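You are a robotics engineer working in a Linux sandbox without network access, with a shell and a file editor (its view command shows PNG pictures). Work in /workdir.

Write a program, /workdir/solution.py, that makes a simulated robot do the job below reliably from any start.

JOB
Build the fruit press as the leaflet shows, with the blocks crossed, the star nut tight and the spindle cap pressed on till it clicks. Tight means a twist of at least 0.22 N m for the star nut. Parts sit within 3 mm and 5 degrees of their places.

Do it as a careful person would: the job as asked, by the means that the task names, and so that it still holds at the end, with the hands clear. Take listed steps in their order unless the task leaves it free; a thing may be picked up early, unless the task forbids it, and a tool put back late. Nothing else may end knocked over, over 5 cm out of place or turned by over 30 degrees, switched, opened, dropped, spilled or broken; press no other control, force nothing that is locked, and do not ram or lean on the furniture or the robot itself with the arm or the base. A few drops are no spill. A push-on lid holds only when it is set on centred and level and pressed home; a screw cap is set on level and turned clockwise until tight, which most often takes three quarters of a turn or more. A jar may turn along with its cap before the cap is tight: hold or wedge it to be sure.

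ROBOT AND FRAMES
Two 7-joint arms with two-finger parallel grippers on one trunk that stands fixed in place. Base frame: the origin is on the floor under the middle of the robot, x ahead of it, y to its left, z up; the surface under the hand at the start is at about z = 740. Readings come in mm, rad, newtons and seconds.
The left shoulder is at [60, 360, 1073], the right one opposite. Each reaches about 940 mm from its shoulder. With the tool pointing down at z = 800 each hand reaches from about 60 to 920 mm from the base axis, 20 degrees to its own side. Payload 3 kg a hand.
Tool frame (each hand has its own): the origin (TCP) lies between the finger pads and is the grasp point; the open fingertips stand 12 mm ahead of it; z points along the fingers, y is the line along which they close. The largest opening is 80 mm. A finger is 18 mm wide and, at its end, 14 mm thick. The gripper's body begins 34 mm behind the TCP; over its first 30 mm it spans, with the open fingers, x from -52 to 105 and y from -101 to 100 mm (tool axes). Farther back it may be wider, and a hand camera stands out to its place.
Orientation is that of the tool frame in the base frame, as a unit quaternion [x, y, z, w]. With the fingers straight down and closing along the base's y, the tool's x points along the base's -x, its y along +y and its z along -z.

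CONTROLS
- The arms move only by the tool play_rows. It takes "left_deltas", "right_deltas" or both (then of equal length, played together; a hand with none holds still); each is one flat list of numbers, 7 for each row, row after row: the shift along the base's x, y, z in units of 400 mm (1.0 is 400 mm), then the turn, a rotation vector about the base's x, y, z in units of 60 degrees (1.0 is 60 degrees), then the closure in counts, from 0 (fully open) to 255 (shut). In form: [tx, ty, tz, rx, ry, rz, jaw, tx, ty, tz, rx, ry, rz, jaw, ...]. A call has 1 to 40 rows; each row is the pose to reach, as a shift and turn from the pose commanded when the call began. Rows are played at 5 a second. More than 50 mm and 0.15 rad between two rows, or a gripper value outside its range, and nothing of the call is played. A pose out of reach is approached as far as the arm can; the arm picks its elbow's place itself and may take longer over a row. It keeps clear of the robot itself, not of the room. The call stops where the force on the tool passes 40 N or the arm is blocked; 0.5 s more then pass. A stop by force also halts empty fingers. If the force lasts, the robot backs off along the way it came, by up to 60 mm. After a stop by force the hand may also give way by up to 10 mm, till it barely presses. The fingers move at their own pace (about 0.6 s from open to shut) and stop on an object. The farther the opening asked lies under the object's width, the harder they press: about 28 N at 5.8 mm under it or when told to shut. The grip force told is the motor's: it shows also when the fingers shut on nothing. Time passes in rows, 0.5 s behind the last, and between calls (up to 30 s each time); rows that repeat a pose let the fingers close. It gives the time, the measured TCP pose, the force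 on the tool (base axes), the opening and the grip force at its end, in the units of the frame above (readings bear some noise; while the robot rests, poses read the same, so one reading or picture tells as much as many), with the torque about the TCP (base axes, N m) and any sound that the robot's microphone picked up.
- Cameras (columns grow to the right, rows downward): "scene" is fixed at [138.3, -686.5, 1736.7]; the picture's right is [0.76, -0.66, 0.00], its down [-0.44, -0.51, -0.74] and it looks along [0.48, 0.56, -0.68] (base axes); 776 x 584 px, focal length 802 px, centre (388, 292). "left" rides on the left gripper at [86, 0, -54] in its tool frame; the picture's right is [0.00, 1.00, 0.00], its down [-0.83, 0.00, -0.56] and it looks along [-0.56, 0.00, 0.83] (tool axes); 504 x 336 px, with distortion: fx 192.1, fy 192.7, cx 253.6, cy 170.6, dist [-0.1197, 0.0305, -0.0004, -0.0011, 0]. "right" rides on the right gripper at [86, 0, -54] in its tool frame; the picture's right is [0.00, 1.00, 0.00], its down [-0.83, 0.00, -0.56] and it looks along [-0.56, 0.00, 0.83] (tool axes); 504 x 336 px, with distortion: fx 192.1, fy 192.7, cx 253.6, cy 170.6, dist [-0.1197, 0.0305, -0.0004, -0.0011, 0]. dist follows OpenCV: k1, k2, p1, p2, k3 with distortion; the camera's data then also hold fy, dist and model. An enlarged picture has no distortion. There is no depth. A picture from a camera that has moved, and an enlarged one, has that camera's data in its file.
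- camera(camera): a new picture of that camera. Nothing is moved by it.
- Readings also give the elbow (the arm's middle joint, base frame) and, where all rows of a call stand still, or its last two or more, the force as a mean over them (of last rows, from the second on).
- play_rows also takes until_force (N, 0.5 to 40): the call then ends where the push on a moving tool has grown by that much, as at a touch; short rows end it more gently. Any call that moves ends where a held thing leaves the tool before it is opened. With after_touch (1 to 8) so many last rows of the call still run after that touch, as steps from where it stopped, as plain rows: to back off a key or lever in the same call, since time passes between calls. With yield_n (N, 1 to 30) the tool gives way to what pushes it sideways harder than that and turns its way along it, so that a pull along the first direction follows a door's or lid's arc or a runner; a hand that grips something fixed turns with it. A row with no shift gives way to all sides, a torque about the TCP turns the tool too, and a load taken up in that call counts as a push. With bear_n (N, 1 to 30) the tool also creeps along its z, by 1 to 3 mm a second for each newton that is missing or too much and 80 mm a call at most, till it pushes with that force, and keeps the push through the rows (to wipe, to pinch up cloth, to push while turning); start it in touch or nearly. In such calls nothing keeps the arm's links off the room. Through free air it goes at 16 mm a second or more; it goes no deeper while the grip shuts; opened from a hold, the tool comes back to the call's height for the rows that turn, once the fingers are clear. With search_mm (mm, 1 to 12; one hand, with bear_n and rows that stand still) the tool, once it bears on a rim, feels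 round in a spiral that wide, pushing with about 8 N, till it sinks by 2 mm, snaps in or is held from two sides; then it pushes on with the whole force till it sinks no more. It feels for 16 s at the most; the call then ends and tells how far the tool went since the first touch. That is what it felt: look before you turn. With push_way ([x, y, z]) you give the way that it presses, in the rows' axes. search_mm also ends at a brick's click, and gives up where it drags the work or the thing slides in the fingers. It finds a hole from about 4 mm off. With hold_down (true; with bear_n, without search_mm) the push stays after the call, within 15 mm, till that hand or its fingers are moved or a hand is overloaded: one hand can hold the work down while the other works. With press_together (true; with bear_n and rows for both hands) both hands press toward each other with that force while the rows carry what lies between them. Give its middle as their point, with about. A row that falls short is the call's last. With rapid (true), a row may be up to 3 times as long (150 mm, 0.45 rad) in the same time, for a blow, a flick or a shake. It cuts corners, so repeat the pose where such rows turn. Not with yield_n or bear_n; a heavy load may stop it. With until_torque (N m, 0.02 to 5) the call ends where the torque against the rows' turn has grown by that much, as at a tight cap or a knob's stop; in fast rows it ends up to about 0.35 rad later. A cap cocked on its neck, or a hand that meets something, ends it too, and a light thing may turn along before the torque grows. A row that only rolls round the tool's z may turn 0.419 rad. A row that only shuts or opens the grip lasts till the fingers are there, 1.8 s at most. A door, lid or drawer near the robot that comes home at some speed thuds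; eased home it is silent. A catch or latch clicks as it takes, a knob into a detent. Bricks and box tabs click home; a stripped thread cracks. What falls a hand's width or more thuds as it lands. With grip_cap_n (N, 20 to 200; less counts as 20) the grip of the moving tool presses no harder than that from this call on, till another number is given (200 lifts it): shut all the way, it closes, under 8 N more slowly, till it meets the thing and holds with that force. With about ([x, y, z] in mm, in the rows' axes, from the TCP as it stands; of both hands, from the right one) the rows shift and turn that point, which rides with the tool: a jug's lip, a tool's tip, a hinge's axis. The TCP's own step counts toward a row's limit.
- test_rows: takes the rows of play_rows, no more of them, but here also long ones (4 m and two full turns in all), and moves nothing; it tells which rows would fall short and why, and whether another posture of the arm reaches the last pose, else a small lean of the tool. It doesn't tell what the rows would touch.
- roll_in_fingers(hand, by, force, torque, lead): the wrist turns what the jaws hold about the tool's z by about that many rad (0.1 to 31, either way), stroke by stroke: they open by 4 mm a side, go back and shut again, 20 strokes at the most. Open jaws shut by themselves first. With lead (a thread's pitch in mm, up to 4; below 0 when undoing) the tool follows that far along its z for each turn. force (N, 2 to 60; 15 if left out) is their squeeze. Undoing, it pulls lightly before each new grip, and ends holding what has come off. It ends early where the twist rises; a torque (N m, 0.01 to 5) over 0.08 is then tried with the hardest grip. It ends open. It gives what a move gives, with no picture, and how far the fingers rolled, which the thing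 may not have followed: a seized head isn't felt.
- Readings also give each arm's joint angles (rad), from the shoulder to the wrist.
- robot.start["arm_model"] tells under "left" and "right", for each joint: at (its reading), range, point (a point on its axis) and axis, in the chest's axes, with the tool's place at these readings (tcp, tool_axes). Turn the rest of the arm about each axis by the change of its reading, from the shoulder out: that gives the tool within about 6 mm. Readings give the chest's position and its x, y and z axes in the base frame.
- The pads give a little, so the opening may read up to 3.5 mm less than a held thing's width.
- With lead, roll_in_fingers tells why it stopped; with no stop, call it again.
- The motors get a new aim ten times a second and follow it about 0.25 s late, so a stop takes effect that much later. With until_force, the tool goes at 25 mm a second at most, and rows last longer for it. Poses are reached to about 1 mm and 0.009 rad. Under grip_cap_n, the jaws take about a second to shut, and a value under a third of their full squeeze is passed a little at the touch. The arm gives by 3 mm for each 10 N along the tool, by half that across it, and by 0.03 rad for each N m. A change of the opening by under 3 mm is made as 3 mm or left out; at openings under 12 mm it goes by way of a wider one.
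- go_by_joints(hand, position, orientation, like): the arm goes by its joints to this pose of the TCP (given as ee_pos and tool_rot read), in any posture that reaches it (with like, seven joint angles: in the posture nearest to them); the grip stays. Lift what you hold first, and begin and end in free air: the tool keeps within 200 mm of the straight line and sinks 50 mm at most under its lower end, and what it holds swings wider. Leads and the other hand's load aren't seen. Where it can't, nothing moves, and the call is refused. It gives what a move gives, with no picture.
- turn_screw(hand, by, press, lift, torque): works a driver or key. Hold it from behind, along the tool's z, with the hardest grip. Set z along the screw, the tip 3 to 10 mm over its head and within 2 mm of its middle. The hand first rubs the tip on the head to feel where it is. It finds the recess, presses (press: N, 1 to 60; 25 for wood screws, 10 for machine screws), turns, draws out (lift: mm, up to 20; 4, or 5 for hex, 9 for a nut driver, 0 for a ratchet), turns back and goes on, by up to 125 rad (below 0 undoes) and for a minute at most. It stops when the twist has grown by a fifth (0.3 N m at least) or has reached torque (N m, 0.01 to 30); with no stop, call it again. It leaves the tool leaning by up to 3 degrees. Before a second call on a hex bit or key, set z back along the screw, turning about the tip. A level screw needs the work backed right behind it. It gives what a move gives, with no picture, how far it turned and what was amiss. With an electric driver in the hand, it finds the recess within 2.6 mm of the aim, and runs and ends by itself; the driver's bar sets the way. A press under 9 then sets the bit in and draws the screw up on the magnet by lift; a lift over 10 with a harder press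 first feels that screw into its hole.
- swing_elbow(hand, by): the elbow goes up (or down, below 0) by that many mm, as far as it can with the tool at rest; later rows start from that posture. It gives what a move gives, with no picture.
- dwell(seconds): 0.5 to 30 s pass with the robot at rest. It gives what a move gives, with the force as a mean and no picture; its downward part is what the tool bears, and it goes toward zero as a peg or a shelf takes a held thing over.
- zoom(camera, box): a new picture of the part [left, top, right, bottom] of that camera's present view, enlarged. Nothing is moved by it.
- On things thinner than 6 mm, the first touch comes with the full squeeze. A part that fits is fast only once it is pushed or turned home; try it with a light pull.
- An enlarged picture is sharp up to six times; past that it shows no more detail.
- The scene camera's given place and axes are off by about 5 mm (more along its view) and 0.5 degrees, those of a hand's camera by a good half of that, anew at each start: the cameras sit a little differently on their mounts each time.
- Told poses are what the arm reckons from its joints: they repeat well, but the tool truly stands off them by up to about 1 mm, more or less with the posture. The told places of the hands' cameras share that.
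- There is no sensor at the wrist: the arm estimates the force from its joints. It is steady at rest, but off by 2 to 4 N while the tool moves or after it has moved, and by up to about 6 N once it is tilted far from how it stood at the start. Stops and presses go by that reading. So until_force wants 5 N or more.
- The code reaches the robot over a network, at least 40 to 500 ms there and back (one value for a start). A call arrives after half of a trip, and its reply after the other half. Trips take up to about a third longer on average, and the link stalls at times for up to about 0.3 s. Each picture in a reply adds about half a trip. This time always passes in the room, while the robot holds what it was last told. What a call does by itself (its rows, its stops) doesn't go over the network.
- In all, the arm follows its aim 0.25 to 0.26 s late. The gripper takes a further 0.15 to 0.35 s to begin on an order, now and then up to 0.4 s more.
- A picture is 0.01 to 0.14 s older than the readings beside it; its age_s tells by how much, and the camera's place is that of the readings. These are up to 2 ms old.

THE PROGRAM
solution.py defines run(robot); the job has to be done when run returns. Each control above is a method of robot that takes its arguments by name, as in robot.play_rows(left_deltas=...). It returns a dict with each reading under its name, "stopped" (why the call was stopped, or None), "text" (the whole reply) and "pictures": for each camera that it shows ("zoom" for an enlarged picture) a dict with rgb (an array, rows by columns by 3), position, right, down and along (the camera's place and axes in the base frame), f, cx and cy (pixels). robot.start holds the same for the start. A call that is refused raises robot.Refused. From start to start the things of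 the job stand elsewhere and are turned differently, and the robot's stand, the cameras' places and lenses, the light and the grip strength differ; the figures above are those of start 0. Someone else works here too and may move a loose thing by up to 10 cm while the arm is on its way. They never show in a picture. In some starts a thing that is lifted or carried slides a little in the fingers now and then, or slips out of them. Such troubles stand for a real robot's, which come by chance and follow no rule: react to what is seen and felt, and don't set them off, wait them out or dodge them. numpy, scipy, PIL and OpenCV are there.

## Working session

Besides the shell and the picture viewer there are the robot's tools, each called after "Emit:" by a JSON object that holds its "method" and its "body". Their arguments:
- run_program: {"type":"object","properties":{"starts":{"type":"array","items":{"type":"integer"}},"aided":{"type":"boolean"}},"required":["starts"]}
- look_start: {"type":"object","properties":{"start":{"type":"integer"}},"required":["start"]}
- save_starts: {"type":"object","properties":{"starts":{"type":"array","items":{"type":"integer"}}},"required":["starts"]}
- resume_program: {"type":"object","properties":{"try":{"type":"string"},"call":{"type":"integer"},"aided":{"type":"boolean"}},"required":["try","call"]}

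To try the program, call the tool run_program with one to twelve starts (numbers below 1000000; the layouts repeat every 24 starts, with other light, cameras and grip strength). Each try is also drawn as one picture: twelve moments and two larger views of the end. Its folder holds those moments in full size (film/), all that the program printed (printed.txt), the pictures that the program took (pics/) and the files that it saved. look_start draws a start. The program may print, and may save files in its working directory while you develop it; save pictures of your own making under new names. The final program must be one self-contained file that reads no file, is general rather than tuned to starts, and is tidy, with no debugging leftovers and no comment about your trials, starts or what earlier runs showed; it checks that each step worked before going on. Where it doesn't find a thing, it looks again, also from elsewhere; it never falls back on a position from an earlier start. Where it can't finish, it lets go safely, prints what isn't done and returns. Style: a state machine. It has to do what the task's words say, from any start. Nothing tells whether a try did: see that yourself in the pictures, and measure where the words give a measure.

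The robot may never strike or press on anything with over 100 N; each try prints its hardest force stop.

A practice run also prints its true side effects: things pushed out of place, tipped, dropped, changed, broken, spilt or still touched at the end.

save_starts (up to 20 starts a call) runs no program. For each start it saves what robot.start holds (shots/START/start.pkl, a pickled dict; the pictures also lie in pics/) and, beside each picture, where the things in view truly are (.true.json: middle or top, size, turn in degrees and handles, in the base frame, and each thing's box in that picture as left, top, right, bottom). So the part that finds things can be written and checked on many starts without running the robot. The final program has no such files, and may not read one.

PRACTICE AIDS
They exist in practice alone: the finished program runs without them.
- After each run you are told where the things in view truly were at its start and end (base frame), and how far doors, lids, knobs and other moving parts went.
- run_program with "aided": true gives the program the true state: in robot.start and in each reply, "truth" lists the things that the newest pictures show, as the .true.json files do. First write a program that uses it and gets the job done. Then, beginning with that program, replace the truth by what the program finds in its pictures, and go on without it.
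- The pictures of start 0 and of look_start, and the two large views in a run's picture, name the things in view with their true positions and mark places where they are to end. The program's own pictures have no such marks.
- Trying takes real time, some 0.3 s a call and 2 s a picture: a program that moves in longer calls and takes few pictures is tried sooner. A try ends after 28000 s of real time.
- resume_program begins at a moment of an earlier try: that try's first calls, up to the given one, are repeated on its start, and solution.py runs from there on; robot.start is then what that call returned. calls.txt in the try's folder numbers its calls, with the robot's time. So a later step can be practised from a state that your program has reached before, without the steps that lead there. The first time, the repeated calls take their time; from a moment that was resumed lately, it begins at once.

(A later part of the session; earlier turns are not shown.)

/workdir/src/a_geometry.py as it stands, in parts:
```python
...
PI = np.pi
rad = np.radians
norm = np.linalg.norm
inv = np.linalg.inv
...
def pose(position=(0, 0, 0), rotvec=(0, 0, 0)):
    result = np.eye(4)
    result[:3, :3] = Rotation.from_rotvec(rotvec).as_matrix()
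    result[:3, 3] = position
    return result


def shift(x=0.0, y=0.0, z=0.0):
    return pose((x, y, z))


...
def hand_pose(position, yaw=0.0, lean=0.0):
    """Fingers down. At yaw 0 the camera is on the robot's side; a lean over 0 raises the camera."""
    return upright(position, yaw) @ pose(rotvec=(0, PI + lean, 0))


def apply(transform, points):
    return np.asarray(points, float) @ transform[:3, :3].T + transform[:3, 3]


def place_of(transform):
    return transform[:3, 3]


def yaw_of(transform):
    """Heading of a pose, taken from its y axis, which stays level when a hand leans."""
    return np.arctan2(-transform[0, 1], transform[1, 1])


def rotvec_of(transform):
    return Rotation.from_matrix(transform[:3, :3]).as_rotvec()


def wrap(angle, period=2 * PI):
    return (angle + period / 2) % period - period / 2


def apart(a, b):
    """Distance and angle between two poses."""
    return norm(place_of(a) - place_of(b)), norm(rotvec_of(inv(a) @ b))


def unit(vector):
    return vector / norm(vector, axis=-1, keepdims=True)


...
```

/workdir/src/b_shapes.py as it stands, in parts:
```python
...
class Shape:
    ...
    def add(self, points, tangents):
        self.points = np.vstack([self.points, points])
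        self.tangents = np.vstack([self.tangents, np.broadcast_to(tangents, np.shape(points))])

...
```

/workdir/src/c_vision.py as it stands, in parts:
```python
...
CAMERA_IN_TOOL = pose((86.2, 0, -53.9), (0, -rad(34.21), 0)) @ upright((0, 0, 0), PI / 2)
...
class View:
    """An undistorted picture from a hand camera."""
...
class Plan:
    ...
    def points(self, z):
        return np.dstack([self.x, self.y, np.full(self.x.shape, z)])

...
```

```bash
cd /workdir; cat src/c_vision.py src/d_arm.py
```

```text
# ---------------------------------------------------------------------------------------------
# Vision

CAMERA_IN_TOOL = pose((86.2, 0, -53.9), (0, -rad(34.21), 0)) @ upright((0, 0, 0), PI / 2)


def edge_field(image, blur):
    """Edge directions as complex numbers of doubled angle, near 1 in size on any clear edge."""
    dx, dy = (cv2.Sobel(image, cv2.CV_32F, *order) / 8 for order in ((1, 0), (0, 1)))
    xx, yy, xy = (dx * dx).sum(2), (dy * dy).sum(2), (dx * dy).sum(2)
    scale = cv2.dilate(xx + yy, np.ones((5, 5))) + 4 * np.median(xx + yy) + 4
    return cv2.GaussianBlur(np.dstack([(yy - xx) / scale, -2 * xy / scale]), (0, 0), blur)


def doubled(tangents):
    angles = 2 * np.arctan2(tangents[..., 1], tangents[..., 0])
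    return np.stack([np.cos(angles), np.sin(angles)], axis=-1)


def sample(image, pixels, border=cv2.BORDER_CONSTANT, method=cv2.INTER_LINEAR):
    pixels = np.asarray(pixels, np.float32)
    return cv2.remap(image, pixels[..., 0], pixels[..., 1], method, borderMode=border)


def span(reach, step):
    return np.arange(-round(reach / step), round(reach / step) + 1) * step


def lattice(x=(0,), y=(0,), z=(0,), rx=(0,), ry=(0,), rz=(0,)):
    """All combinations of these shifts and turns."""
    return np.array(np.meshgrid(x, y, z, rx, ry, rz), float).reshape(6, -1).T


@dataclass
class Sighting:
    pose: np.ndarray
    score: float        # share of the edges in sight that the picture shows


class View:
    """An undistorted picture from a hand camera."""

    def __init__(self, picture, mount, width):
        told = np.eye(4)
        told[:3] = np.stack([picture[key] for key in ("right", "down", "along", "position")], axis=1)
        self.told = pose(place_of(told), rotvec_of(told))
        self.picture, self.width = picture, width
        self.tool = self.told @ inv(CAMERA_IN_TOOL)
        self.camera = self.told @ mount
        self.focal, self.centre = picture["f"], np.array([picture["cx"], picture["cy"]]) - 0.5
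        self.image = cv2.GaussianBlur(np.asarray(picture["rgb"], np.float32), (0, 0), 0.6)
        self.grain = float(np.median(norm(np.diff(self.image, axis=1), axis=2)))
        self.screens = [(PALM, self.tool @ PALM_IN_TOOL), *((FINGER, self.tool @ at) for at in fingers_at(width))]

    def pixels(self, points):
        seen = apply(inv(self.camera), points)
        return seen[..., :2] / np.maximum(seen[..., 2:], 1.0) * self.focal + self.centre

    def holds(self, pixels, margin=3):
        return ((pixels > margin) & (pixels < np.array(self.image.shape[1::-1]) - 1 - margin)).all(-1)

    def scale_at(self, point):
        """Pixels to a mm."""
        return self.focal / max(apply(inv(self.camera), point)[2], 1.0)

    def sees(self, points, screens=(), margin=0.5):
        seen = self.holds(self.pixels(points))
        for shape, where in (*self.screens, *screens):
            back = inv(where)
            seen[seen] = ~shape.hides(apply(back, points[seen]), apply(back, place_of(self.camera)), margin)
        return seen

    def colours(self, points):
        return sample(self.image, self.pixels(points)[None], cv2.BORDER_REPLICATE)[0]

    def edges_of(self, shape, where, screens):
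        """The edge points in sight and their tangents, in the shape's axes."""
        eye = apply(inv(where), place_of(self.camera))
        points, tangents = shape.edges(eye)
        seen = ~shape.hides(points, eye) & self.sees(apply(where, points), screens)
        return points[seen], tangents[seen]

    def ways(self, points, tangents, where):
        return unit(self.pixels(apply(where, points + 0.1 * tangents)) - self.pixels(apply(where, points)))

    def sweep(self, shape, guess, axes, steps, screens=(), blur=1.0):
        """Of the guess moved by each step, given in those axes, the pose that lies best on edges."""
        points, tangents = self.edges_of(shape, guess, screens)
        if len(points) < 8:
            return guess
        few = np.linspace(0, len(points) - 1, min(len(points), 300)).astype(int)
        points, tangents = points[few], tangents[few]
        directions = edge_field(self.image, blur)
        best, best_score = guess, -np.inf
        for turn in np.unique(steps[:, 3:], axis=0):
            shifts = steps[(steps[:, 3:] == turn).all(1), :3] @ axes[:3, :3].T
            swung = axes @ pose(rotvec=turn) @ inv(axes) @ guess
            found = sample(directions, self.pixels(apply(swung, points) + shifts[:, None]))
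            scores = (found * doubled(self.ways(points, tangents, swung))).sum(2).mean(1)
            if scores.max() > best_score:
                best, best_score = shift(*shifts[scores.argmax()]) @ swung, scores.max()
        return best

    def nearest_edges(self, pixels, ways, reach):
        """For each pixel, how far across its way an edge lies, and how strong that is."""
        across = turned(ways, PI / 2)
        steps = np.arange(-reach - 1, reach + 1.01, 0.5)
        profile = np.mean([sample(self.image, pixels[:, None] + steps[:, None] * across[:, None] + along * ways[:, None],
                                  cv2.BORDER_REPLICATE, cv2.INTER_CUBIC) for along in (-1.5, 0, 1.5)], axis=0)
        slope = norm(profile[:, 2:] - profile[:, :-2], axis=2)
        before, here, after, steps = slope[:, :-2], slope[:, 1:-1], slope[:, 2:], steps[2:-2]
        merit = np.minimum(here, 25) * np.exp(-(steps / reach) ** 2) * ((here >= before) & (here > after))
        best = np.arange(len(pixels)), merit.argmax(1)
        bend = np.minimum(before[best] - 2 * here[best] + after[best], -1e-6)
        offsets = steps[best[1]] + 0.25 * np.clip((before[best] - after[best]) / bend, -1, 1)
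        return offsets, here[best] * (merit[best] > 0) * (here[best] > 1.5 + 1.5 * self.grain)

    def fit(self, shape, start, axes, spread, screens=(), reaches=(3, 2, 2)):
        """The pose near the start whose edges lie on the picture's; spread says how freely it may move."""
        points, tangents = self.edges_of(shape, start, screens)
        if len(points) < 8:
            return Sighting(start, 0.0)
        change, where = np.zeros(6), start
        for reach in reaches:
            ways = self.ways(points, tangents, where)
            across, pixels = turned(ways, PI / 2), self.pixels(apply(where, points))
            offsets, strength = self.nearest_edges(pixels, ways, reach)

            def misses(amounts):
                moved = axes @ pose(amounts[:3], amounts[3:]) @ inv(axes) @ start
                return ((self.pixels(apply(moved, points)) - pixels) * across).sum(1) - offsets

            slopes = np.stack([(misses(change + 1e-4 * way) - misses(change)) / 1e-4 for way in np.eye(6)], axis=1)
            for _ in range(4):
                miss = misses(change)
                weights = np.minimum(strength / 15, 1) / (1 + (miss / (0.25 * reach)) ** 2) / 0.7 ** 2
                change -= np.linalg.solve(slopes.T @ (slopes * weights[:, None]) + np.diag(np.power(spread, -2.0)),
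                                          slopes.T @ (weights * miss) + change / np.square(spread))
            where = axes @ pose(change[:3], change[3:]) @ inv(axes) @ start
        along = (sample(edge_field(self.image, 1.0), self.pixels(apply(where, points))[None])[0] * doubled(ways)).sum(1)
        return Sighting(where, float(np.mean((abs(misses(change)) < 1.2) & (strength > 0) & (along > 0.05))))

    def locate(self, shape, guess, reach, rise=0.0, twist=0.0, screens=()):
        """Finds a thing that stands level within reach of the guess, sideways, in height and in yaw."""
        pixel = 1 / self.scale_at(apply(guess, shape.points.mean(0)))
        size = norm(shape.points[:, :2], axis=1).max()
        where, sideways, height, turn = guess, reach, rise, twist
        while sideways > 1.5 * pixel:
            step = max(sideways / 9, pixel)
            steps = lattice(span(sideways, step), span(sideways, step), span(height, 2.5 * step),
                            rz=span(turn, 1.5 * step / size))
            where = self.sweep(shape, where, shift(*place_of(where)), steps, screens, max(1.0, 0.5 * step / pixel))
            if step == pixel:
                break
            sideways, height, turn = 3 * step, min(height, 4 * step), min(turn, 2 * step / size)
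        spread = np.array([3, 3, max(rise, 1e-3), 1e-5, 1e-5, max(twist, 1e-5)])
        return self.fit(shape, where, shift(*place_of(where)), spread, screens)


class Plan:
    """A raster over the work area: rows along x, columns along y."""

    def __init__(self, low, high, cell):
        self.low, self.cell = np.array(low, float), cell
        self.x, self.y = np.meshgrid(np.arange(low[0], high[0], cell), np.arange(low[1], high[1], cell), indexing="ij")

    def points(self, z):
        return np.dstack([self.x, self.y, np.full(self.x.shape, z)])

    def cells(self, points):
        index = np.round((np.asarray(points)[..., :2] - self.low) / self.cell).astype(int)
        index = np.clip(index, 0, np.subtract(self.x.shape, 1))
        return index[..., 0], index[..., 1]


def sketch_of(shape):
    """The level edges that show from above, by height."""
    eye = np.array([0, 0, 1e4])
    shown = ~shape.hides(shape.points, eye) & (abs(shape.tangents[:, 2]) < 0.1) & ((shape.points[:, 2] > 3.5) | (shape is RACK))
    return {z: (shape.points[shown & level, :2], shape.tangents[shown & level, :2])
            for z in np.unique(shape.points[shown, 2]) for level in [shape.points[:, 2] == z]}


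def proposals(view, sketch, period, support, count):
    """The likeliest poses of a thing that stands about at the support's height, in a view from above."""
    x, y = place_of(view.camera)[:2]
    plan = Plan((x - 220, y - 360), (x + 330, y + 360), 1.4)
    size = tuple(cv2.getOptimalDFTSize(n) for n in plan.x.shape)
    spectra = {}
    for z in sketch:
        pixels = view.pixels(plan.points(support + z))
        found = edge_field(sample(view.image, pixels, cv2.BORDER_REPLICATE), 0.8) * view.holds(pixels)[..., None]
        spectra[z] = cv2.dft(np.pad(found, [(0, size[0] - found.shape[0]), (0, size[1] - found.shape[1]), (0, 0)]))
    radius = max(norm(points, axis=1).max() for points, _ in sketch.values())
    best, yaws = np.full(size, -1.0), np.zeros(size)
    for yaw in np.linspace(0, period, int(period * radius / 3.5) + 1, endpoint=False):
        product = 0
        for z, (points, tangents) in sketch.items():
            stencil = np.zeros((*size, 2), np.float32)
            index = np.round(turned(points, yaw) / plan.cell).astype(int) % size
            np.add.at(stencil, (index[:, 0], index[:, 1]), doubled(turned(tangents, yaw)[:, ::-1]))
            product = product + cv2.mulSpectrums(spectra[z], cv2.dft(stencil), 0, conjB=True)
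        score = cv2.idft(product, flags=cv2.DFT_SCALE)[..., 0] / sum(len(points) for points, _ in sketch.values())
        yaws[score > best] = yaw
        best = np.maximum(best, score)
    best = best[:plan.x.shape[0], :plan.x.shape[1]]
    peaks = np.argwhere((best == cv2.dilate(best, np.ones((13, 13)))) & (best > 0.1))
    peaks = peaks[np.argsort(-best[tuple(peaks.T)])[:count]]
    return [upright((plan.x[i, j], plan.y[i, j], support), yaws[i, j]) for i, j in peaks]


# ---------------------------------------------------------------------------------------------
# Arms

class Trouble(Exception):
    """A step didn't go as planned."""


WRIST_BACK, WRIST_ASIDE = 206.0, 88.0
FULL_OPENING = 80.0


class Arm:
    """One arm with its gripper and camera."""

    def __init__(self, robot, side):
        self.robot, self.side = robot, side
        model = robot.start["arm_model"][side]
        self.shoulder = np.add(robot.start["chest position"], model["point"][0])
        self.roll_range = model["range"][6]
        self.roll_sense = 1.0 if side == "left" else -1.0
        self.lens = robot.start["pictures"][side]
        self.mount = np.eye(4)          # true camera in the told camera
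        self.offset = np.zeros(3)       # the camera's account of the TCP less the reading
        self.opening = FULL_OPENING
        self.read(robot.start)
        self.aim = self.told.copy()

    def read(self, reply):
        self.reply = reply
        self.told = pose(reply[self.side + "_ee_pos"], Rotation.from_quat(reply[self.side + "_tool_rot"]).as_rotvec())
        self.width = reply[self.side + "_grip_width"]
        self.force = np.array(reply[self.side + "_contact_force"])
        self.torque = np.array(reply[self.side + "_ft_torque"])

    @property
    def tool(self):
        return shift(*self.offset) @ self.told

    def posture(self, tool):
        """Shoulder-to-wrist distance and last joint's angle for a pose, with the forearm unrolled."""
        axis, ray = tool[:3, 2], place_of(tool) - self.shoulder
        aside = unit(ray - (ray @ axis) * axis)
        stretch = norm(ray - WRIST_BACK * axis - WRIST_ASIDE * aside)
        roll = self.roll_sense * np.arctan2(-aside @ tool[:3, 1], -aside @ tool[:3, 0])
        middle = np.mean(self.roll_range)
        return stretch, middle + wrap(roll - middle)

    def heading(self, tool):
        """The pose's yaw, unwound as the last joint has to be to get there."""
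        bearing = np.arctan2(*(place_of(tool) - self.shoulder)[1::-1])
        rough = bearing + self.roll_sense * self.posture(tool)[1]
        return rough + wrap(yaw_of(tool) - rough)

    def between(self, start, goal, pace, turn_pace):
        """Evenly spaced poses up to the goal, turning the way that the last joint allows."""
        yaws = self.heading(start), self.heading(goal)
        first, last = (pose(rotvec=(0, 0, -yaw)) @ end for yaw, end in zip(yaws, (start, goal)))
        tip = rotvec_of(last @ inv(first))
        distance = norm(place_of(goal) - place_of(start))
        count = int(max(distance / pace, np.hypot(yaws[1] - yaws[0], norm(tip)) / turn_pace)) + 1
        steps = []
        for share in np.arange(1, count + 1) / count:
            step = pose(rotvec=(0, 0, yaws[0] + share * (yaws[1] - yaws[0]))) @ pose(rotvec=share * tip) @ first
            step[:3, 3] = place_of(start) + share * (place_of(goal) - place_of(start))
            steps.append(step)
        return steps

    def rows(self, steps):
        closure = 255 * (1 - self.opening / FULL_OPENING)
        back = inv(self.aim)
        return [float(value) for step in steps for value in
                (*(place_of(step) - place_of(self.aim)) / 400, *rotvec_of(step @ back) / (PI / 3), closure)]

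    def play(self, steps, **options):
        """Plays poses as rows. Returns why the arm stopped early, or None."""
        while steps:
            count = 1
            while count < min(len(steps), 40) and apart(self.aim, steps[count])[1] < 2.9:
                count += 1
            batch, steps = steps[:count], steps[count:]
            self.read(self.robot.play_rows(**{self.side + "_deltas": self.rows(batch)}, **options))
            distance, angle = apart(self.told, batch[-1])
            if self.reply["stopped"] or distance > 8 or angle > 0.06:
                self.aim = self.told.copy()
                return self.reply["stopped"] or "fell short"
            self.aim = batch[-1]
        return None

    def move(self, *goals, pace=40.0, turn_pace=0.14, rest=1, **options):
        steps, start = [], self.aim
        for goal in goals:
            goal = shift(*-self.offset) @ goal
            steps += self.between(start, goal, pace, turn_pace) + [goal] * rest
            start = goal
        return self.play(steps, **options)

    def go(self, *goals, **options):
        """A move through free air, which nothing may stop."""
        stopped = self.move(*goals, **options)
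        if stopped:
            raise Trouble(f"the {self.side} arm stopped on its way: {stopped}")

    def set_opening(self, opening, **options):
        self.opening = float(np.clip(opening, 0, FULL_OPENING))
        self.play([self.aim] * 3, **options)

    def look(self, points, least=28.0):
        """An enlarged picture that holds the given points."""
        height, width = self.lens["rgb"].shape[:2]
        seen = apply(inv(self.tool @ CAMERA_IN_TOOL @ self.mount), points)
        flat = seen[:, :2] / np.maximum(seen[:, 2:], 1.0)
        square = np.minimum((flat ** 2).sum(1, keepdims=True), 3.0)
        k1, k2 = self.lens["dist"][:2]
        pixels = flat * (1 + k1 * square + k2 * square ** 2) * self.lens["f"] + (self.lens["cx"], self.lens["cy"])
        low, high = np.clip([pixels.min(0), pixels.max(0)], 0, (width, height))
        half = np.array([width / height, 1.0])
        half = half * np.clip(((high - low) / 2 / half).max(), least, height / 2 - 0.01)
        middle = np.clip((low + high) / 2, half, (width, height) - half)
        box = [float(value) for value in (*(middle - half), *(middle + half))]
        view = View(self.robot.zoom(camera=self.side, box=box)["pictures"]["zoom"], self.mount, self.width)
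        self.offset = place_of(view.tool) - place_of(self.told)
        return view
```

```bash
cd /workdir; cat dev/x2.py; cat dev/v3.py; cat dev/v4.py; cat dev/x1.py; cat dev/mont.py
```

```text
def run(robot):
    L=Arm(robot,'left');R=Arm(robot,'right')
    def park(a): return hand_pose((430,a.roll_sense*520,1060),a.roll_sense*rad(-60),0)
    R.go(park(R))
    def go(p,yaw,lean,raw=False):
        T=hand_pose(p,rad(yaw),rad(lean));t=L.reply['t']
        if raw: s=L.play([pose(place_of(T),rotvec_of(upright((0,0,0),wrap(rad(yaw)-yaw_of(L.aim))*k/3)@L.aim)) for k in (1,2,3)])
        else: s=L.move(T)
        d,a=apart(L.told,T)
        print(p,yaw,s,'%.1f %.3f'%(d,a),'%.0f %.2f'%L.posture(T),np.round(L.reply['left_joint angles'],2),'%.1f'%(L.reply['t']-t),int(L.reply['left_elbow'][2]))
    go((640,30,940+30),-210,38)
    for y in range(-222,-280,-12): go((640,30,970),y,38,True)
    for y in range(-260,-200,12): go((640,30,970),y,38,True)
    go((560,200,970),-90,38);go((560,200,970),60,38);go((640,30,970),60,38)
    for y in range(72,150,12): go((640,30,970),y,38,True)
import pickle,sys,time
for f in 'a_geometry b_shapes c_vision d_arm'.split(): exec(open(f'/workdir/src/{f}.py').read())
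print(CAMERA_IN_TOOL.round(4))
K=dict(frame=(FRAME,PI/5,2,0,[(60,0,60),(0,60,60),(-60,0,60),(0,-60,60)]),rack=(RACK,2*PI,2,10,[(-100,0,0)]),drain=(drain_shape(),0,3,4,at_height(np.vstack([circle(r,20) for r in (20,27,34,41)]),4)),half=(half_plate_shape(),2*PI,4,4,at_height([(30,8),(-30,8),(25,25),(-25,25)],12)),block=(block_shape(),PI,5,4,at_height([(x,y) for x in (-35,-20,20,35) for y in (-7,7)],18)),washer=(washer_shape(),0,5,5,at_height(circle(12,12),10)),nut=(nut_shape(),PI/2,3,5,at_height(np.vstack([circle(r,4,-PI/4,7*PI/4) for r in (11,17,23)]),17)),cap=(cap_shape(),0,8,5,at_height(circle(6,8),15)))
out=[]
for s in range(12):
    L=pickle.load(open(f'/workdir/runs/009_start{s}/log.pkl','rb'))
    for i,(_,p) in enumerate(L):
        v=View(p,np.eye(4),80)
        for k,(sh,per,n,sup,spots) in K.items():
            if k=='rack' and i>2: continue
            for g in proposals(v,sketch_of(sh),per,740+sup,n):
                r=v.locate(sh,g,4,8,.08 if per else 0)
                c=v.colours(apply(r.pose,spots));share=v.sees(apply(r.pose,sh.points)).mean()
                out.append((s,i,k,r.score,share,place_of(r.pose),yaw_of(r.pose),np.median(c,0),c.mean(1).std(),np.median(v.image.reshape(-1,3),0)))
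pickle.dump(out,open('/workdir/dev/det.pkl','wb'))
import pickle,numpy as np
np.set_printoptions(suppress=True,linewidth=200)
out=pickle.load(open('/workdir/dev/det.pkl','rb'))
for k,n in dict(frame=1,rack=1,drain=1,half=2,block=2,washer=1,nut=1,cap=1).items():
    print(k)
    for s in range(12):
        c=sorted([o for o in out if o[0]==s and o[2]==k and o[4]>.75],key=lambda o:-o[3]);ch=[]
        for o in c:
            if all(np.linalg.norm(o[5][:2]-q[5][:2])>25 for q in ch): ch.append(o)
        print(' ',s,' | '.join('%d %s %s s%d'%(o[3]*100,o[5].astype(int),o[7].astype(int),o[8])+(' y%.0f'%np.degrees(o[6]) if k=='rack' else '') for o in ch[n-1:n+1]))
import pickle
def run(robot):
    L=Arm(robot,'left');R=Arm(robot,'right');log=[]
    def over(a,x,y,h):
        yaw=np.arctan2(y-a.shoulder[1],x-a.shoulder[0])-a.roll_sense*rad(172)
        T=hand_pose((0,0,0),yaw,rad(34));T[:3,3]=np.array([x,y,740+h])-place_of(T@CAMERA_IN_TOOL);return T
    def park(a): return hand_pose((430,a.roll_sense*520,1060),a.roll_sense*rad(-60),0)
    R.go(park(R))
    for a,ys in ((L,(560,330,100)),(R,(-70,-300))):
        for y in ys:
            T=over(a,730,y,400);s=a.move(T)
            print(a.side,y,s,np.round(a.posture(T),2),a.reply[a.side+'_joint angles'],a.reply['t'])
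            v=a.look(apply(T@CAMERA_IN_TOOL,[(-290,-210,400),(290,170,400)]))
            log.append((a.side,v.picture))
        a.go(park(a))
    pickle.dump(log,open('log.pkl','wb'))
import sys, cv2, numpy as np
def mont(files, out, cols, scale=1.0):
    ims=[cv2.imread(f) for f in files]
    ims=[cv2.resize(i,None,fx=scale,fy=scale,interpolation=cv2.INTER_AREA if scale<1 else cv2.INTER_CUBIC) for i in ims]
    h=max(i.shape[0] for i in ims); w=max(i.shape[1] for i in ims)
    rows=(len(ims)+cols-1)//cols
    M=np.zeros((rows*h,cols*w,3),np.uint8)
    for k,i in enumerate(ims):
        M[k//cols*h:k//cols*h+i.shape[0],k%cols*w:k%cols*w+i.shape[1]]=i
        cv2.putText(M,'/'.join(files[k].split('/')[-3:]).replace('pics/','')[-28:],(k%cols*w+3,k//cols*h+12),0,0.4,(0,255,255),1)
    cv2.imwrite(out,M)
if __name__=="__main__":
    mont(sys.argv[4:],sys.argv[1],int(sys.argv[2]),float(sys.argv[3]))
```

View /workdir/start0/pics/000_scene.png

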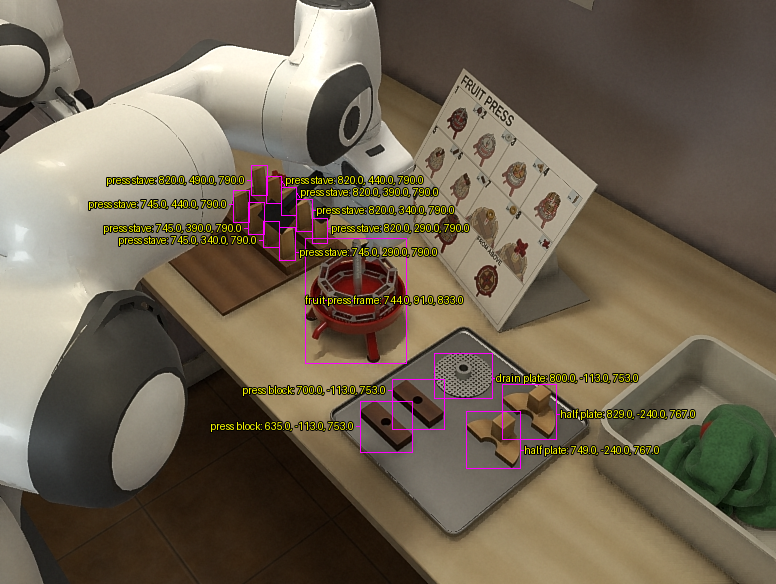

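View /workdir/dev/leaf.png

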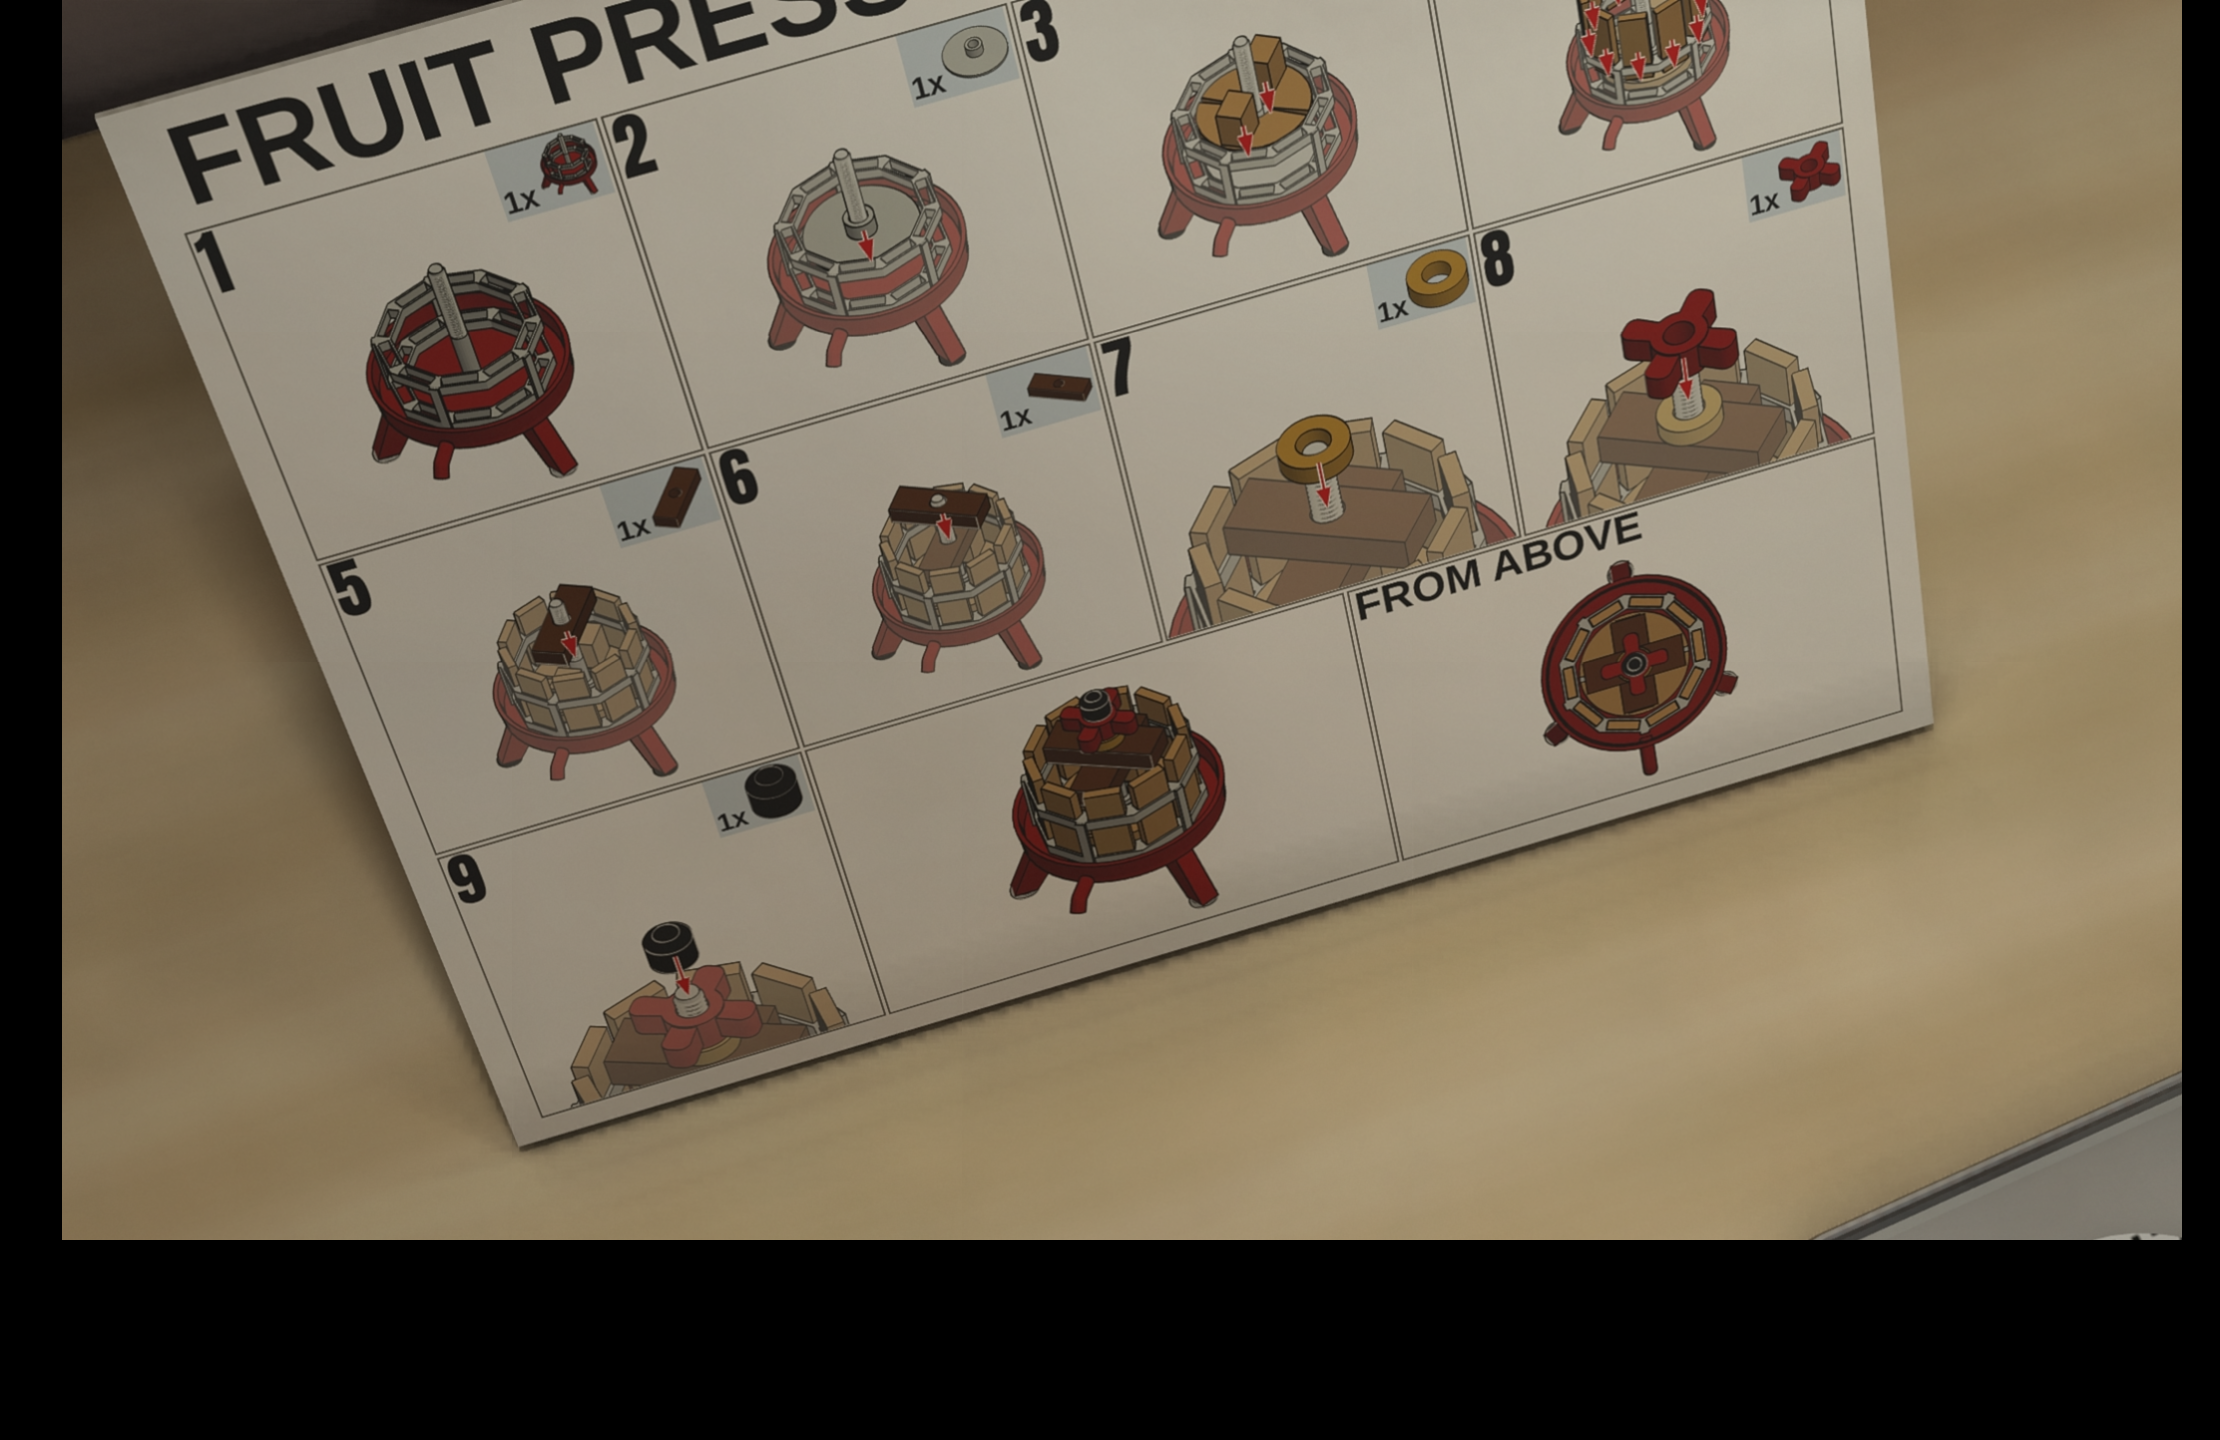

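```bash
cd /workdir; cat > src/d_arm.py <<'EOF'
# ---------------------------------------------------------------------------------------------
# Arms

class Trouble(Exception):
    """A step didn't go as planned."""


WRIST_BACK, WRIST_ASIDE, MAX_STRETCH = 206.0, 88.0, 712.0
ROLL_RANGE = (-3.7, 2.05)       # of the last joint, as far as the elbow stays up
FULL_OPENING = 80.0


class Arm:
    """One arm with its gripper and camera."""

    def __init__(self, robot, side):
        self.robot, self.side = robot, side
        self.shoulder = np.add(robot.start["chest position"], robot.start["arm_model"][side]["point"][0])
        self.sense = 1.0 if side == "left" else -1.0
        self.lens = robot.start["pictures"][side]
        self.mount = np.eye(4)          # the true camera in the told one
        self.calibrated = False
        self.offset = np.zeros(3)       # the camera's account of the TCP less the reading
        self.opening = FULL_OPENING
        self.read(robot.start)

    def read(self, reply):
        self.reply = reply
        self.told = pose(reply[self.side + "_ee_pos"], Rotation.from_quat(reply[self.side + "_tool_rot"]).as_rotvec())
        self.width = reply[self.side + "_grip_width"]
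        self.force = np.array(reply[self.side + "_contact_force"])
        self.torque = np.array(reply[self.side + "_ft_torque"])

    @property
    def tool(self):
        return shift(*self.offset) @ self.told

    @property
    def rest(self):
        return hand_pose((430, self.sense * 460, 1060), -self.sense * PI / 2)

    def bearing(self, point):
        return np.arctan2(point[1] - self.shoulder[1], point[0] - self.shoulder[0])

    def posture(self, tool):
        """Shoulder-to-wrist distance and last joint's angle for a pose, with the forearm unrolled."""
        axis, ray = tool[:3, 2], place_of(tool) - self.shoulder
        aside = unit(ray - (ray @ axis) * axis)
        stretch = norm(ray - WRIST_BACK * axis - WRIST_ASIDE * aside)
        roll = self.sense * np.arctan2(-aside @ tool[:3, 1], -aside @ tool[:3, 0])
        middle = sum(ROLL_RANGE) / 2
        return stretch, middle + wrap(roll - middle)

    def strain(self, tool):
        """0 for an easy pose, more near the arm's limits and infinite beyond them."""
        stretch, roll = self.posture(tool)
        spare = min(roll - ROLL_RANGE[0], ROLL_RANGE[1] - roll)
        if stretch > MAX_STRETCH or spare < 0:
            return np.inf
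        return max(0.0, 1 - (MAX_STRETCH - stretch) / 40) + max(0.0, 1 - spare / 0.4)

    def drawn_in(self, tool):
        """The pose, drawn level toward the shoulder as far as it takes to reach it."""
        for _ in range(3):
            excess = max(0.0, self.posture(tool)[0] - MAX_STRETCH - 3)
            tool = shift(*excess * unit((self.shoulder - place_of(tool))[:2])) @ tool
        return tool

    def vantage(self, target, yaw, lean, distance, aside=0.0):
        """A pose whose camera has the target that far ahead, and that far toward the picture's top."""
        tool = hand_pose((0, 0, 0), yaw, lean)
        return self.drawn_in(shift(*target - apply(tool @ CAMERA_IN_TOOL, (0, -aside, distance))) @ tool)

    def heading(self, tool):
        """The pose's yaw, unwound as the last joint has to be to get there."""
        rough = self.bearing(place_of(tool)) + self.sense * self.posture(tool)[1]
        return rough + wrap(yaw_of(tool) - rough)

    def between(self, start, goal, pace=40.0, turn_pace=0.13):
        """Evenly spaced poses up to the goal, turning the way that the last joint allows."""
        yaws = self.heading(start), self.heading(goal)
        first, last = (pose(rotvec=(0, 0, -yaw)) @ end for yaw, end in zip(yaws, (start, goal)))
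        tip = rotvec_of(last @ inv(first))
        distance = norm(place_of(goal) - place_of(start))
        count = int(max(distance / pace, np.hypot(yaws[1] - yaws[0], norm(tip)) / turn_pace)) + 1
        steps = []
        for share in np.arange(1, count + 1) / count:
            step = pose(rotvec=(0, 0, yaws[0] + share * (yaws[1] - yaws[0]))) @ pose(rotvec=share * tip) @ first
            step[:3, 3] = place_of(start) + share * (place_of(goal) - place_of(start))
            steps.append(self.drawn_in(step))
        return steps

    def play(self, steps, **options):
        """Plays poses as rows. Returns why the arm stopped early, or None."""
        closure, start = 255 * (1 - self.opening / FULL_OPENING), self.tool
        while steps:
            count = 1
            while count < min(len(steps), 40) and apart(start, steps[count])[1] < 2.9:
                count += 1
            batch, steps = steps[:count], steps[count:]
            rows = [float(value) for step in batch for value in
                    (*(place_of(step) - place_of(start)) / 400, *rotvec_of(step @ inv(start)) / (PI / 3), closure)]
            self.read(self.robot.play_rows(**{self.side + "_deltas": rows}, **options))
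            start = batch[-1]
            distance, angle = apart(self.tool, start)
            if self.reply["stopped"] or distance > 15 or angle > 0.1:
                return self.reply["stopped"] or "it fell short"
        return None

    def move(self, *goals, pace=40.0, **options):
        steps = []
        for start, goal in zip((self.tool, *goals), goals):
            steps += self.between(start, goal, pace)
            steps.append(steps[-1])
        return self.play(steps, **options)

    def go(self, *goals, **options):
        """A move through free air, which nothing may stop."""
        stopped = self.move(*goals, **options)
        if stopped:
            raise Trouble(f"the {self.side} arm stopped on its way: {stopped}")

    def settle(self, goal, within=0.4):
        for _ in range(3):
            if apart(self.tool, goal)[0] < within:
                break
            self.go(goal, pace=10.0)

    def set_opening(self, opening, **options):
        self.opening = float(np.clip(opening, 0, FULL_OPENING))
        self.play([self.tool] * 3, **options)

    def look(self, points, least=28.0):
        """An enlarged picture that holds the given points."""
        height, width = self.lens["rgb"].shape[:2]
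        seen = apply(inv(self.tool @ CAMERA_IN_TOOL @ self.mount), points)
        flat = seen[:, :2] / np.maximum(seen[:, 2:], 1.0)
        square = np.minimum((flat ** 2).sum(1, keepdims=True), 3.0)
        k1, k2 = self.lens["dist"][:2]
        pixels = flat * (1 + k1 * square + k2 * square ** 2) * self.lens["f"] + (self.lens["cx"], self.lens["cy"])
        low, high = np.clip([pixels.min(0), pixels.max(0)], 0, (width, height))
        half = np.array([width / height, 1.0])
        half = half * np.clip(((high - low) / 2 / half).max(), least, height / 2 - 0.01)
        middle = np.clip((low + high) / 2, half, (width, height) - half)
        box = [float(value) for value in (*(middle - half), *(middle + half))]
        view = View(self.robot.zoom(camera=self.side, box=box)["pictures"]["zoom"], self.mount, self.width)
        self.offset = place_of(view.tool) - place_of(self.told)
        return view


EOF
cat > dev/x3.py <<'EOF'
import pickle
def run(robot):
    L=Arm(robot,'left');R=Arm(robot,'right');log=[]
    R.go(R.rest)
    for a,ps in ((L,((660,400),(660,130),(790,130),(790,400))),(R,((660,-130),(660,-380)))):
        for x,y in ps:
            T=a.vantage(np.array([x,y,740.]),PI,rad(34),400);s=a.move(T)
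            v=a.look(apply(T@CAMERA_IN_TOOL,[(-300,-270,400),(300,150,400)]))
            log.append((a.side,v.picture))
        a.go(a.rest)
    pickle.dump(log,open('log.pkl','wb'))
EOF
cat src/a_geometry.py src/b_shapes.py src/c_vision.py src/d_arm.py dev/x3.py > solution.py; tail -c 300 src/c_vision.py | cat -A | tail -4; python -c "exec(open('solution.py').read())"
```

```text
    peaks = peaks[np.argsort(-best[tuple(peaks.T)])[:count]]$
    return [upright((plan.x[i, j], plan.y[i, j], support), yaws[i, j]) for i, j in peaks]$
$
$
```

Emit:
{"method": "run_program", "body": {"starts": [0,1,3,9]}}

```text
start 0: the program ran to its end; ended at 30 s after 16 calls; force stops 0; side effects: none; picture: runs/012_start0/film.png
truly, at the start (base frame, mm): fruit press frame middle [744.0, 91.0, 833.0], turned -83.0 degrees; press stave middle [820.0, 490.0, 790.0], turned 0.0 degrees; press stave middle [820.0, 440.0, 790.0], turned 0.0 degrees; press stave middle [820.0, 390.0, 790.0], turned 0.0 degrees; press stave middle [820.0, 340.0, 790.0], turned 0.0 degrees; press stave middle [820.0, 290.0, 790.0], turned 0.0 degrees; press stave middle [745.0, 490.0, 790.0], turned 0.0 degrees; press stave middle [745.0, 440.0, 790.0], turned 0.0 degrees; press stave middle [745.0, 390.0, 790.0], turned 0.0 degrees; press stave middle [745.0, 340.0, 790.0], turned 0.0 degrees; press stave middle [745.0, 290.0, 790.0], turned 0.0 degrees; drain plate middle [800.0, -113.0, 753.0], turned -90.0 degrees; half plate middle [829.0, -240.0, 767.0], turned -90.0 degrees; press block middle [700.0, -113.0, 753.0], turned -90.0 degrees; half plate middle [749.0, -240.0, 767.0], turned -90.0 degrees; press block middle [635.0, -113.0, 753.0], turned -90.0 degrees
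truly, at the end (base frame, mm): fruit press frame middle [744.0, 91.0, 833.0], turned -83.0 degrees; press stave middle [820.0, 490.0, 790.0], turned 0.0 degrees; press stave middle [820.0, 440.0, 790.0], turned 0.0 degrees; press stave middle [820.0, 390.0, 790.0], turned 0.0 degrees; press stave middle [820.0, 340.0, 790.0], turned 0.0 degrees; press stave middle [820.0, 290.0, 790.0], turned 0.0 degrees; press stave middle [745.0, 490.0, 790.0], turned 0.0 degrees; press stave middle [745.0, 440.0, 790.0], turned 0.0 degrees; press stave middle [745.0, 390.0, 790.0], turned 0.0 degrees; press stave middle [745.0, 340.0, 790.0], turned 0.0 degrees; press stave middle [745.0, 290.0, 790.0], turned 0.0 degrees; drain plate middle [800.0, -113.0, 753.0], turned -90.0 degrees; half plate middle [829.0, -240.0, 767.0], turned -90.0 degrees; press block middle [700.0, -113.0, 753.0], turned -90.0 degrees; half plate middle [749.0, -240.0, 767.0], turned -90.0 degrees; press block middle [635.0, -113.0, 753.0], turned -90.0 degrees

start 1: the program ran to its end; ended at 32 s after 16 calls; force stops 0; side effects: none; picture: runs/012_start1/film.png
truly, at the start (base frame, mm): fruit press frame middle [735.0, 118.0, 833.0], turned -66.0 degrees; press stave middle [808.0, 486.0, 790.0], turned -3.0 degrees; press stave middle [805.0, 436.0, 790.0], turned -3.0 degrees; press stave middle [802.0, 386.0, 790.0], turned -3.0 degrees; press stave middle [799.0, 336.0, 790.0], turned -3.0 degrees; press stave middle [797.0, 286.0, 790.0], turned -3.0 degrees; press stave middle [733.0, 490.0, 790.0], turned -3.0 degrees; press stave middle [730.0, 440.0, 790.0], turned -3.0 degrees; press stave middle [727.0, 390.0, 790.0], turned -3.0 degrees; press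 stave middle [724.0, 341.0, 790.0], turned -3.0 degrees; press stave middle [722.0, 291.0, 790.0], turned -3.0 degrees; drain plate middle [804.0, -110.0, 753.0], turned -88.0 degrees; half plate middle [839.0, -235.0, 767.0], turned -88.0 degrees; press block middle [705.0, -114.0, 753.0], turned -88.0 degrees; half plate middle [759.0, -239.0, 767.0], turned -88.0 degrees; press block middle [640.0, -117.0, 753.0], turned -88.0 degrees
truly, at the end (base frame, mm): fruit press frame middle [735.0, 118.0, 833.0], turned -66.0 degrees; press stave middle [808.0, 486.0, 790.0], turned -3.0 degrees; press stave middle [805.0, 436.0, 790.0], turned -3.0 degrees; press stave middle [802.0, 386.0, 790.0], turned -3.0 degrees; press stave middle [799.0, 336.0, 790.0], turned -3.0 degrees; press stave middle [797.0, 286.0, 790.0], turned -3.0 degrees; press stave middle [733.0, 490.0, 790.0], turned -3.0 degrees; press stave middle [730.0, 440.0, 790.0], turned -3.0 degrees; press stave middle [727.0, 390.0, 790.0], turned -3.0 degrees; press stave middle [724.0, 341.0, 790.0], turned -3.0 degrees; press stave middle [722.0, 291.0, 790.0], turned -3.0 degrees; drain plate middle [804.0, -110.0, 753.0], turned -88.0 degrees; half plate middle [839.0, -235.0, 767.0], turned -88.0 degrees; press block middle [705.0, -114.0, 753.0], turned -88.0 degrees; half plate middle [759.0, -239.0, 767.0], turned -88.0 degrees; press block middle [640.0, -117.0, 753.0], turned -88.0 degrees

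start 3: the program ran to its end; ended at 30 s after 16 calls; force stops 0; side effects: none; picture: runs/012_start3/film.png
truly, at the start (base frame, mm): fruit press frame middle [726.0, -51.0, 833.0], turned -92.0 degrees; press stave middle [820.0, 340.0, 790.0], turned 0.0 degrees; press stave middle [820.0, 290.0, 790.0], turned 0.0 degrees; press stave middle [820.0, 240.0, 790.0], turned 0.0 degrees; press stave middle [820.0, 190.0, 790.0], turned 0.0 degrees; press stave middle [820.0, 140.0, 790.0], turned 0.0 degrees; press stave middle [745.0, 340.0, 790.0], turned 0.0 degrees; press stave middle [745.0, 290.0, 790.0], turned 0.0 degrees; press stave middle [745.0, 240.0, 790.0], turned 0.0 degrees; press stave middle [745.0, 190.0, 790.0], turned 0.0 degrees; press stave middle [745.0, 140.0, 790.0], turned 0.0 degrees; drain plate middle [809.0, -257.0, 753.0], turned -94.0 degrees; half plate middle [831.0, -385.0, 767.0], turned -94.0 degrees; press block middle [710.0, -251.0, 753.0], turned -94.0 degrees; half plate middle [751.0, -380.0, 767.0], turned -94.0 degrees; press block middle [645.0, -247.0, 753.0], turned -94.0 degrees
truly, at the end (base frame, mm): fruit press frame middle [726.0, -51.0, 833.0], turned -92.0 degrees; press stave middle [820.0, 340.0, 790.0], turned 0.0 degrees; press stave middle [820.0, 290.0, 790.0], turned 0.0 degrees; press stave middle [820.0, 240.0, 790.0], turned 0.0 degrees; press stave middle [820.0, 190.0, 790.0], turned 0.0 degrees; press stave middle [820.0, 140.0, 790.0], turned 0.0 degrees; press stave middle [745.0, 340.0, 790.0], turned 0.0 degrees; press stave middle [745.0, 290.0, 790.0], turned 0.0 degrees; press stave middle [745.0, 240.0, 790.0], turned 0.0 degrees; press stave middle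 [745.0, 190.0, 790.0], turned 0.0 degrees; press stave middle [745.0, 140.0, 790.0], turned 0.0 degrees; drain plate middle [809.0, -257.0, 753.0], turned -94.0 degrees; half plate middle [831.0, -385.0, 767.0], turned -94.0 degrees; press block middle [710.0, -251.0, 753.0], turned -94.0 degrees; half plate middle [751.0, -380.0, 767.0], turned -94.0 degrees; press block middle [645.0, -247.0, 753.0], turned -94.0 degrees

start 9: the program ran to its end; ended at 29 s after 16 calls; force stops 0; side effects: none; picture: runs/012_start9/film.png
truly, at the start (base frame, mm): fruit press frame middle [727.0, -44.0, 833.0], turned -92.0 degrees; press stave middle [820.0, 340.0, 790.0], turned 0.0 degrees; press stave middle [820.0, 290.0, 790.0], turned 0.0 degrees; press stave middle [820.0, 240.0, 790.0], turned 0.0 degrees; press stave middle [820.0, 190.0, 790.0], turned 0.0 degrees; press stave middle [820.0, 140.0, 790.0], turned 0.0 degrees; press stave middle [745.0, 340.0, 790.0], turned 0.0 degrees; press stave middle [745.0, 290.0, 790.0], turned 0.0 degrees; press stave middle [745.0, 240.0, 790.0], turned 0.0 degrees; press stave middle [745.0, 190.0, 790.0], turned 0.0 degrees; press stave middle [745.0, 140.0, 790.0], turned 0.0 degrees; drain plate middle [800.0, -263.0, 753.0], turned -90.0 degrees; half plate middle [829.0, -390.0, 767.0], turned -90.0 degrees; press block middle [700.0, -263.0, 753.0], turned -90.0 degrees; half plate middle [749.0, -390.0, 767.0], turned -90.0 degrees; press block middle [635.0, -263.0, 753.0], turned -90.0 degrees
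truly, at the end (base frame, mm): fruit press frame middle [727.0, -44.0, 833.0], turned -92.0 degrees; press stave middle [820.0, 340.0, 790.0], turned 0.0 degrees; press stave middle [820.0, 290.0, 790.0], turned 0.0 degrees; press stave middle [820.0, 240.0, 790.0], turned 0.0 degrees; press stave middle [820.0, 190.0, 790.0], turned 0.0 degrees; press stave middle [820.0, 140.0, 790.0], turned 0.0 degrees; press stave middle [745.0, 340.0, 790.0], turned 0.0 degrees; press stave middle [745.0, 290.0, 790.0], turned 0.0 degrees; press stave middle [745.0, 240.0, 790.0], turned 0.0 degrees; press stave middle [745.0, 190.0, 790.0], turned 0.0 degrees; press stave middle [745.0, 140.0, 790.0], turned 0.0 degrees; drain plate middle [800.0, -263.0, 753.0], turned -90.0 degrees; half plate middle [829.0, -390.0, 767.0], turned -90.0 degrees; press block middle [700.0, -263.0, 753.0], turned -90.0 degrees; half plate middle [749.0, -390.0, 767.0], turned -90.0 degrees; press block middle [635.0, -263.0, 753.0], turned -90.0 degrees
```

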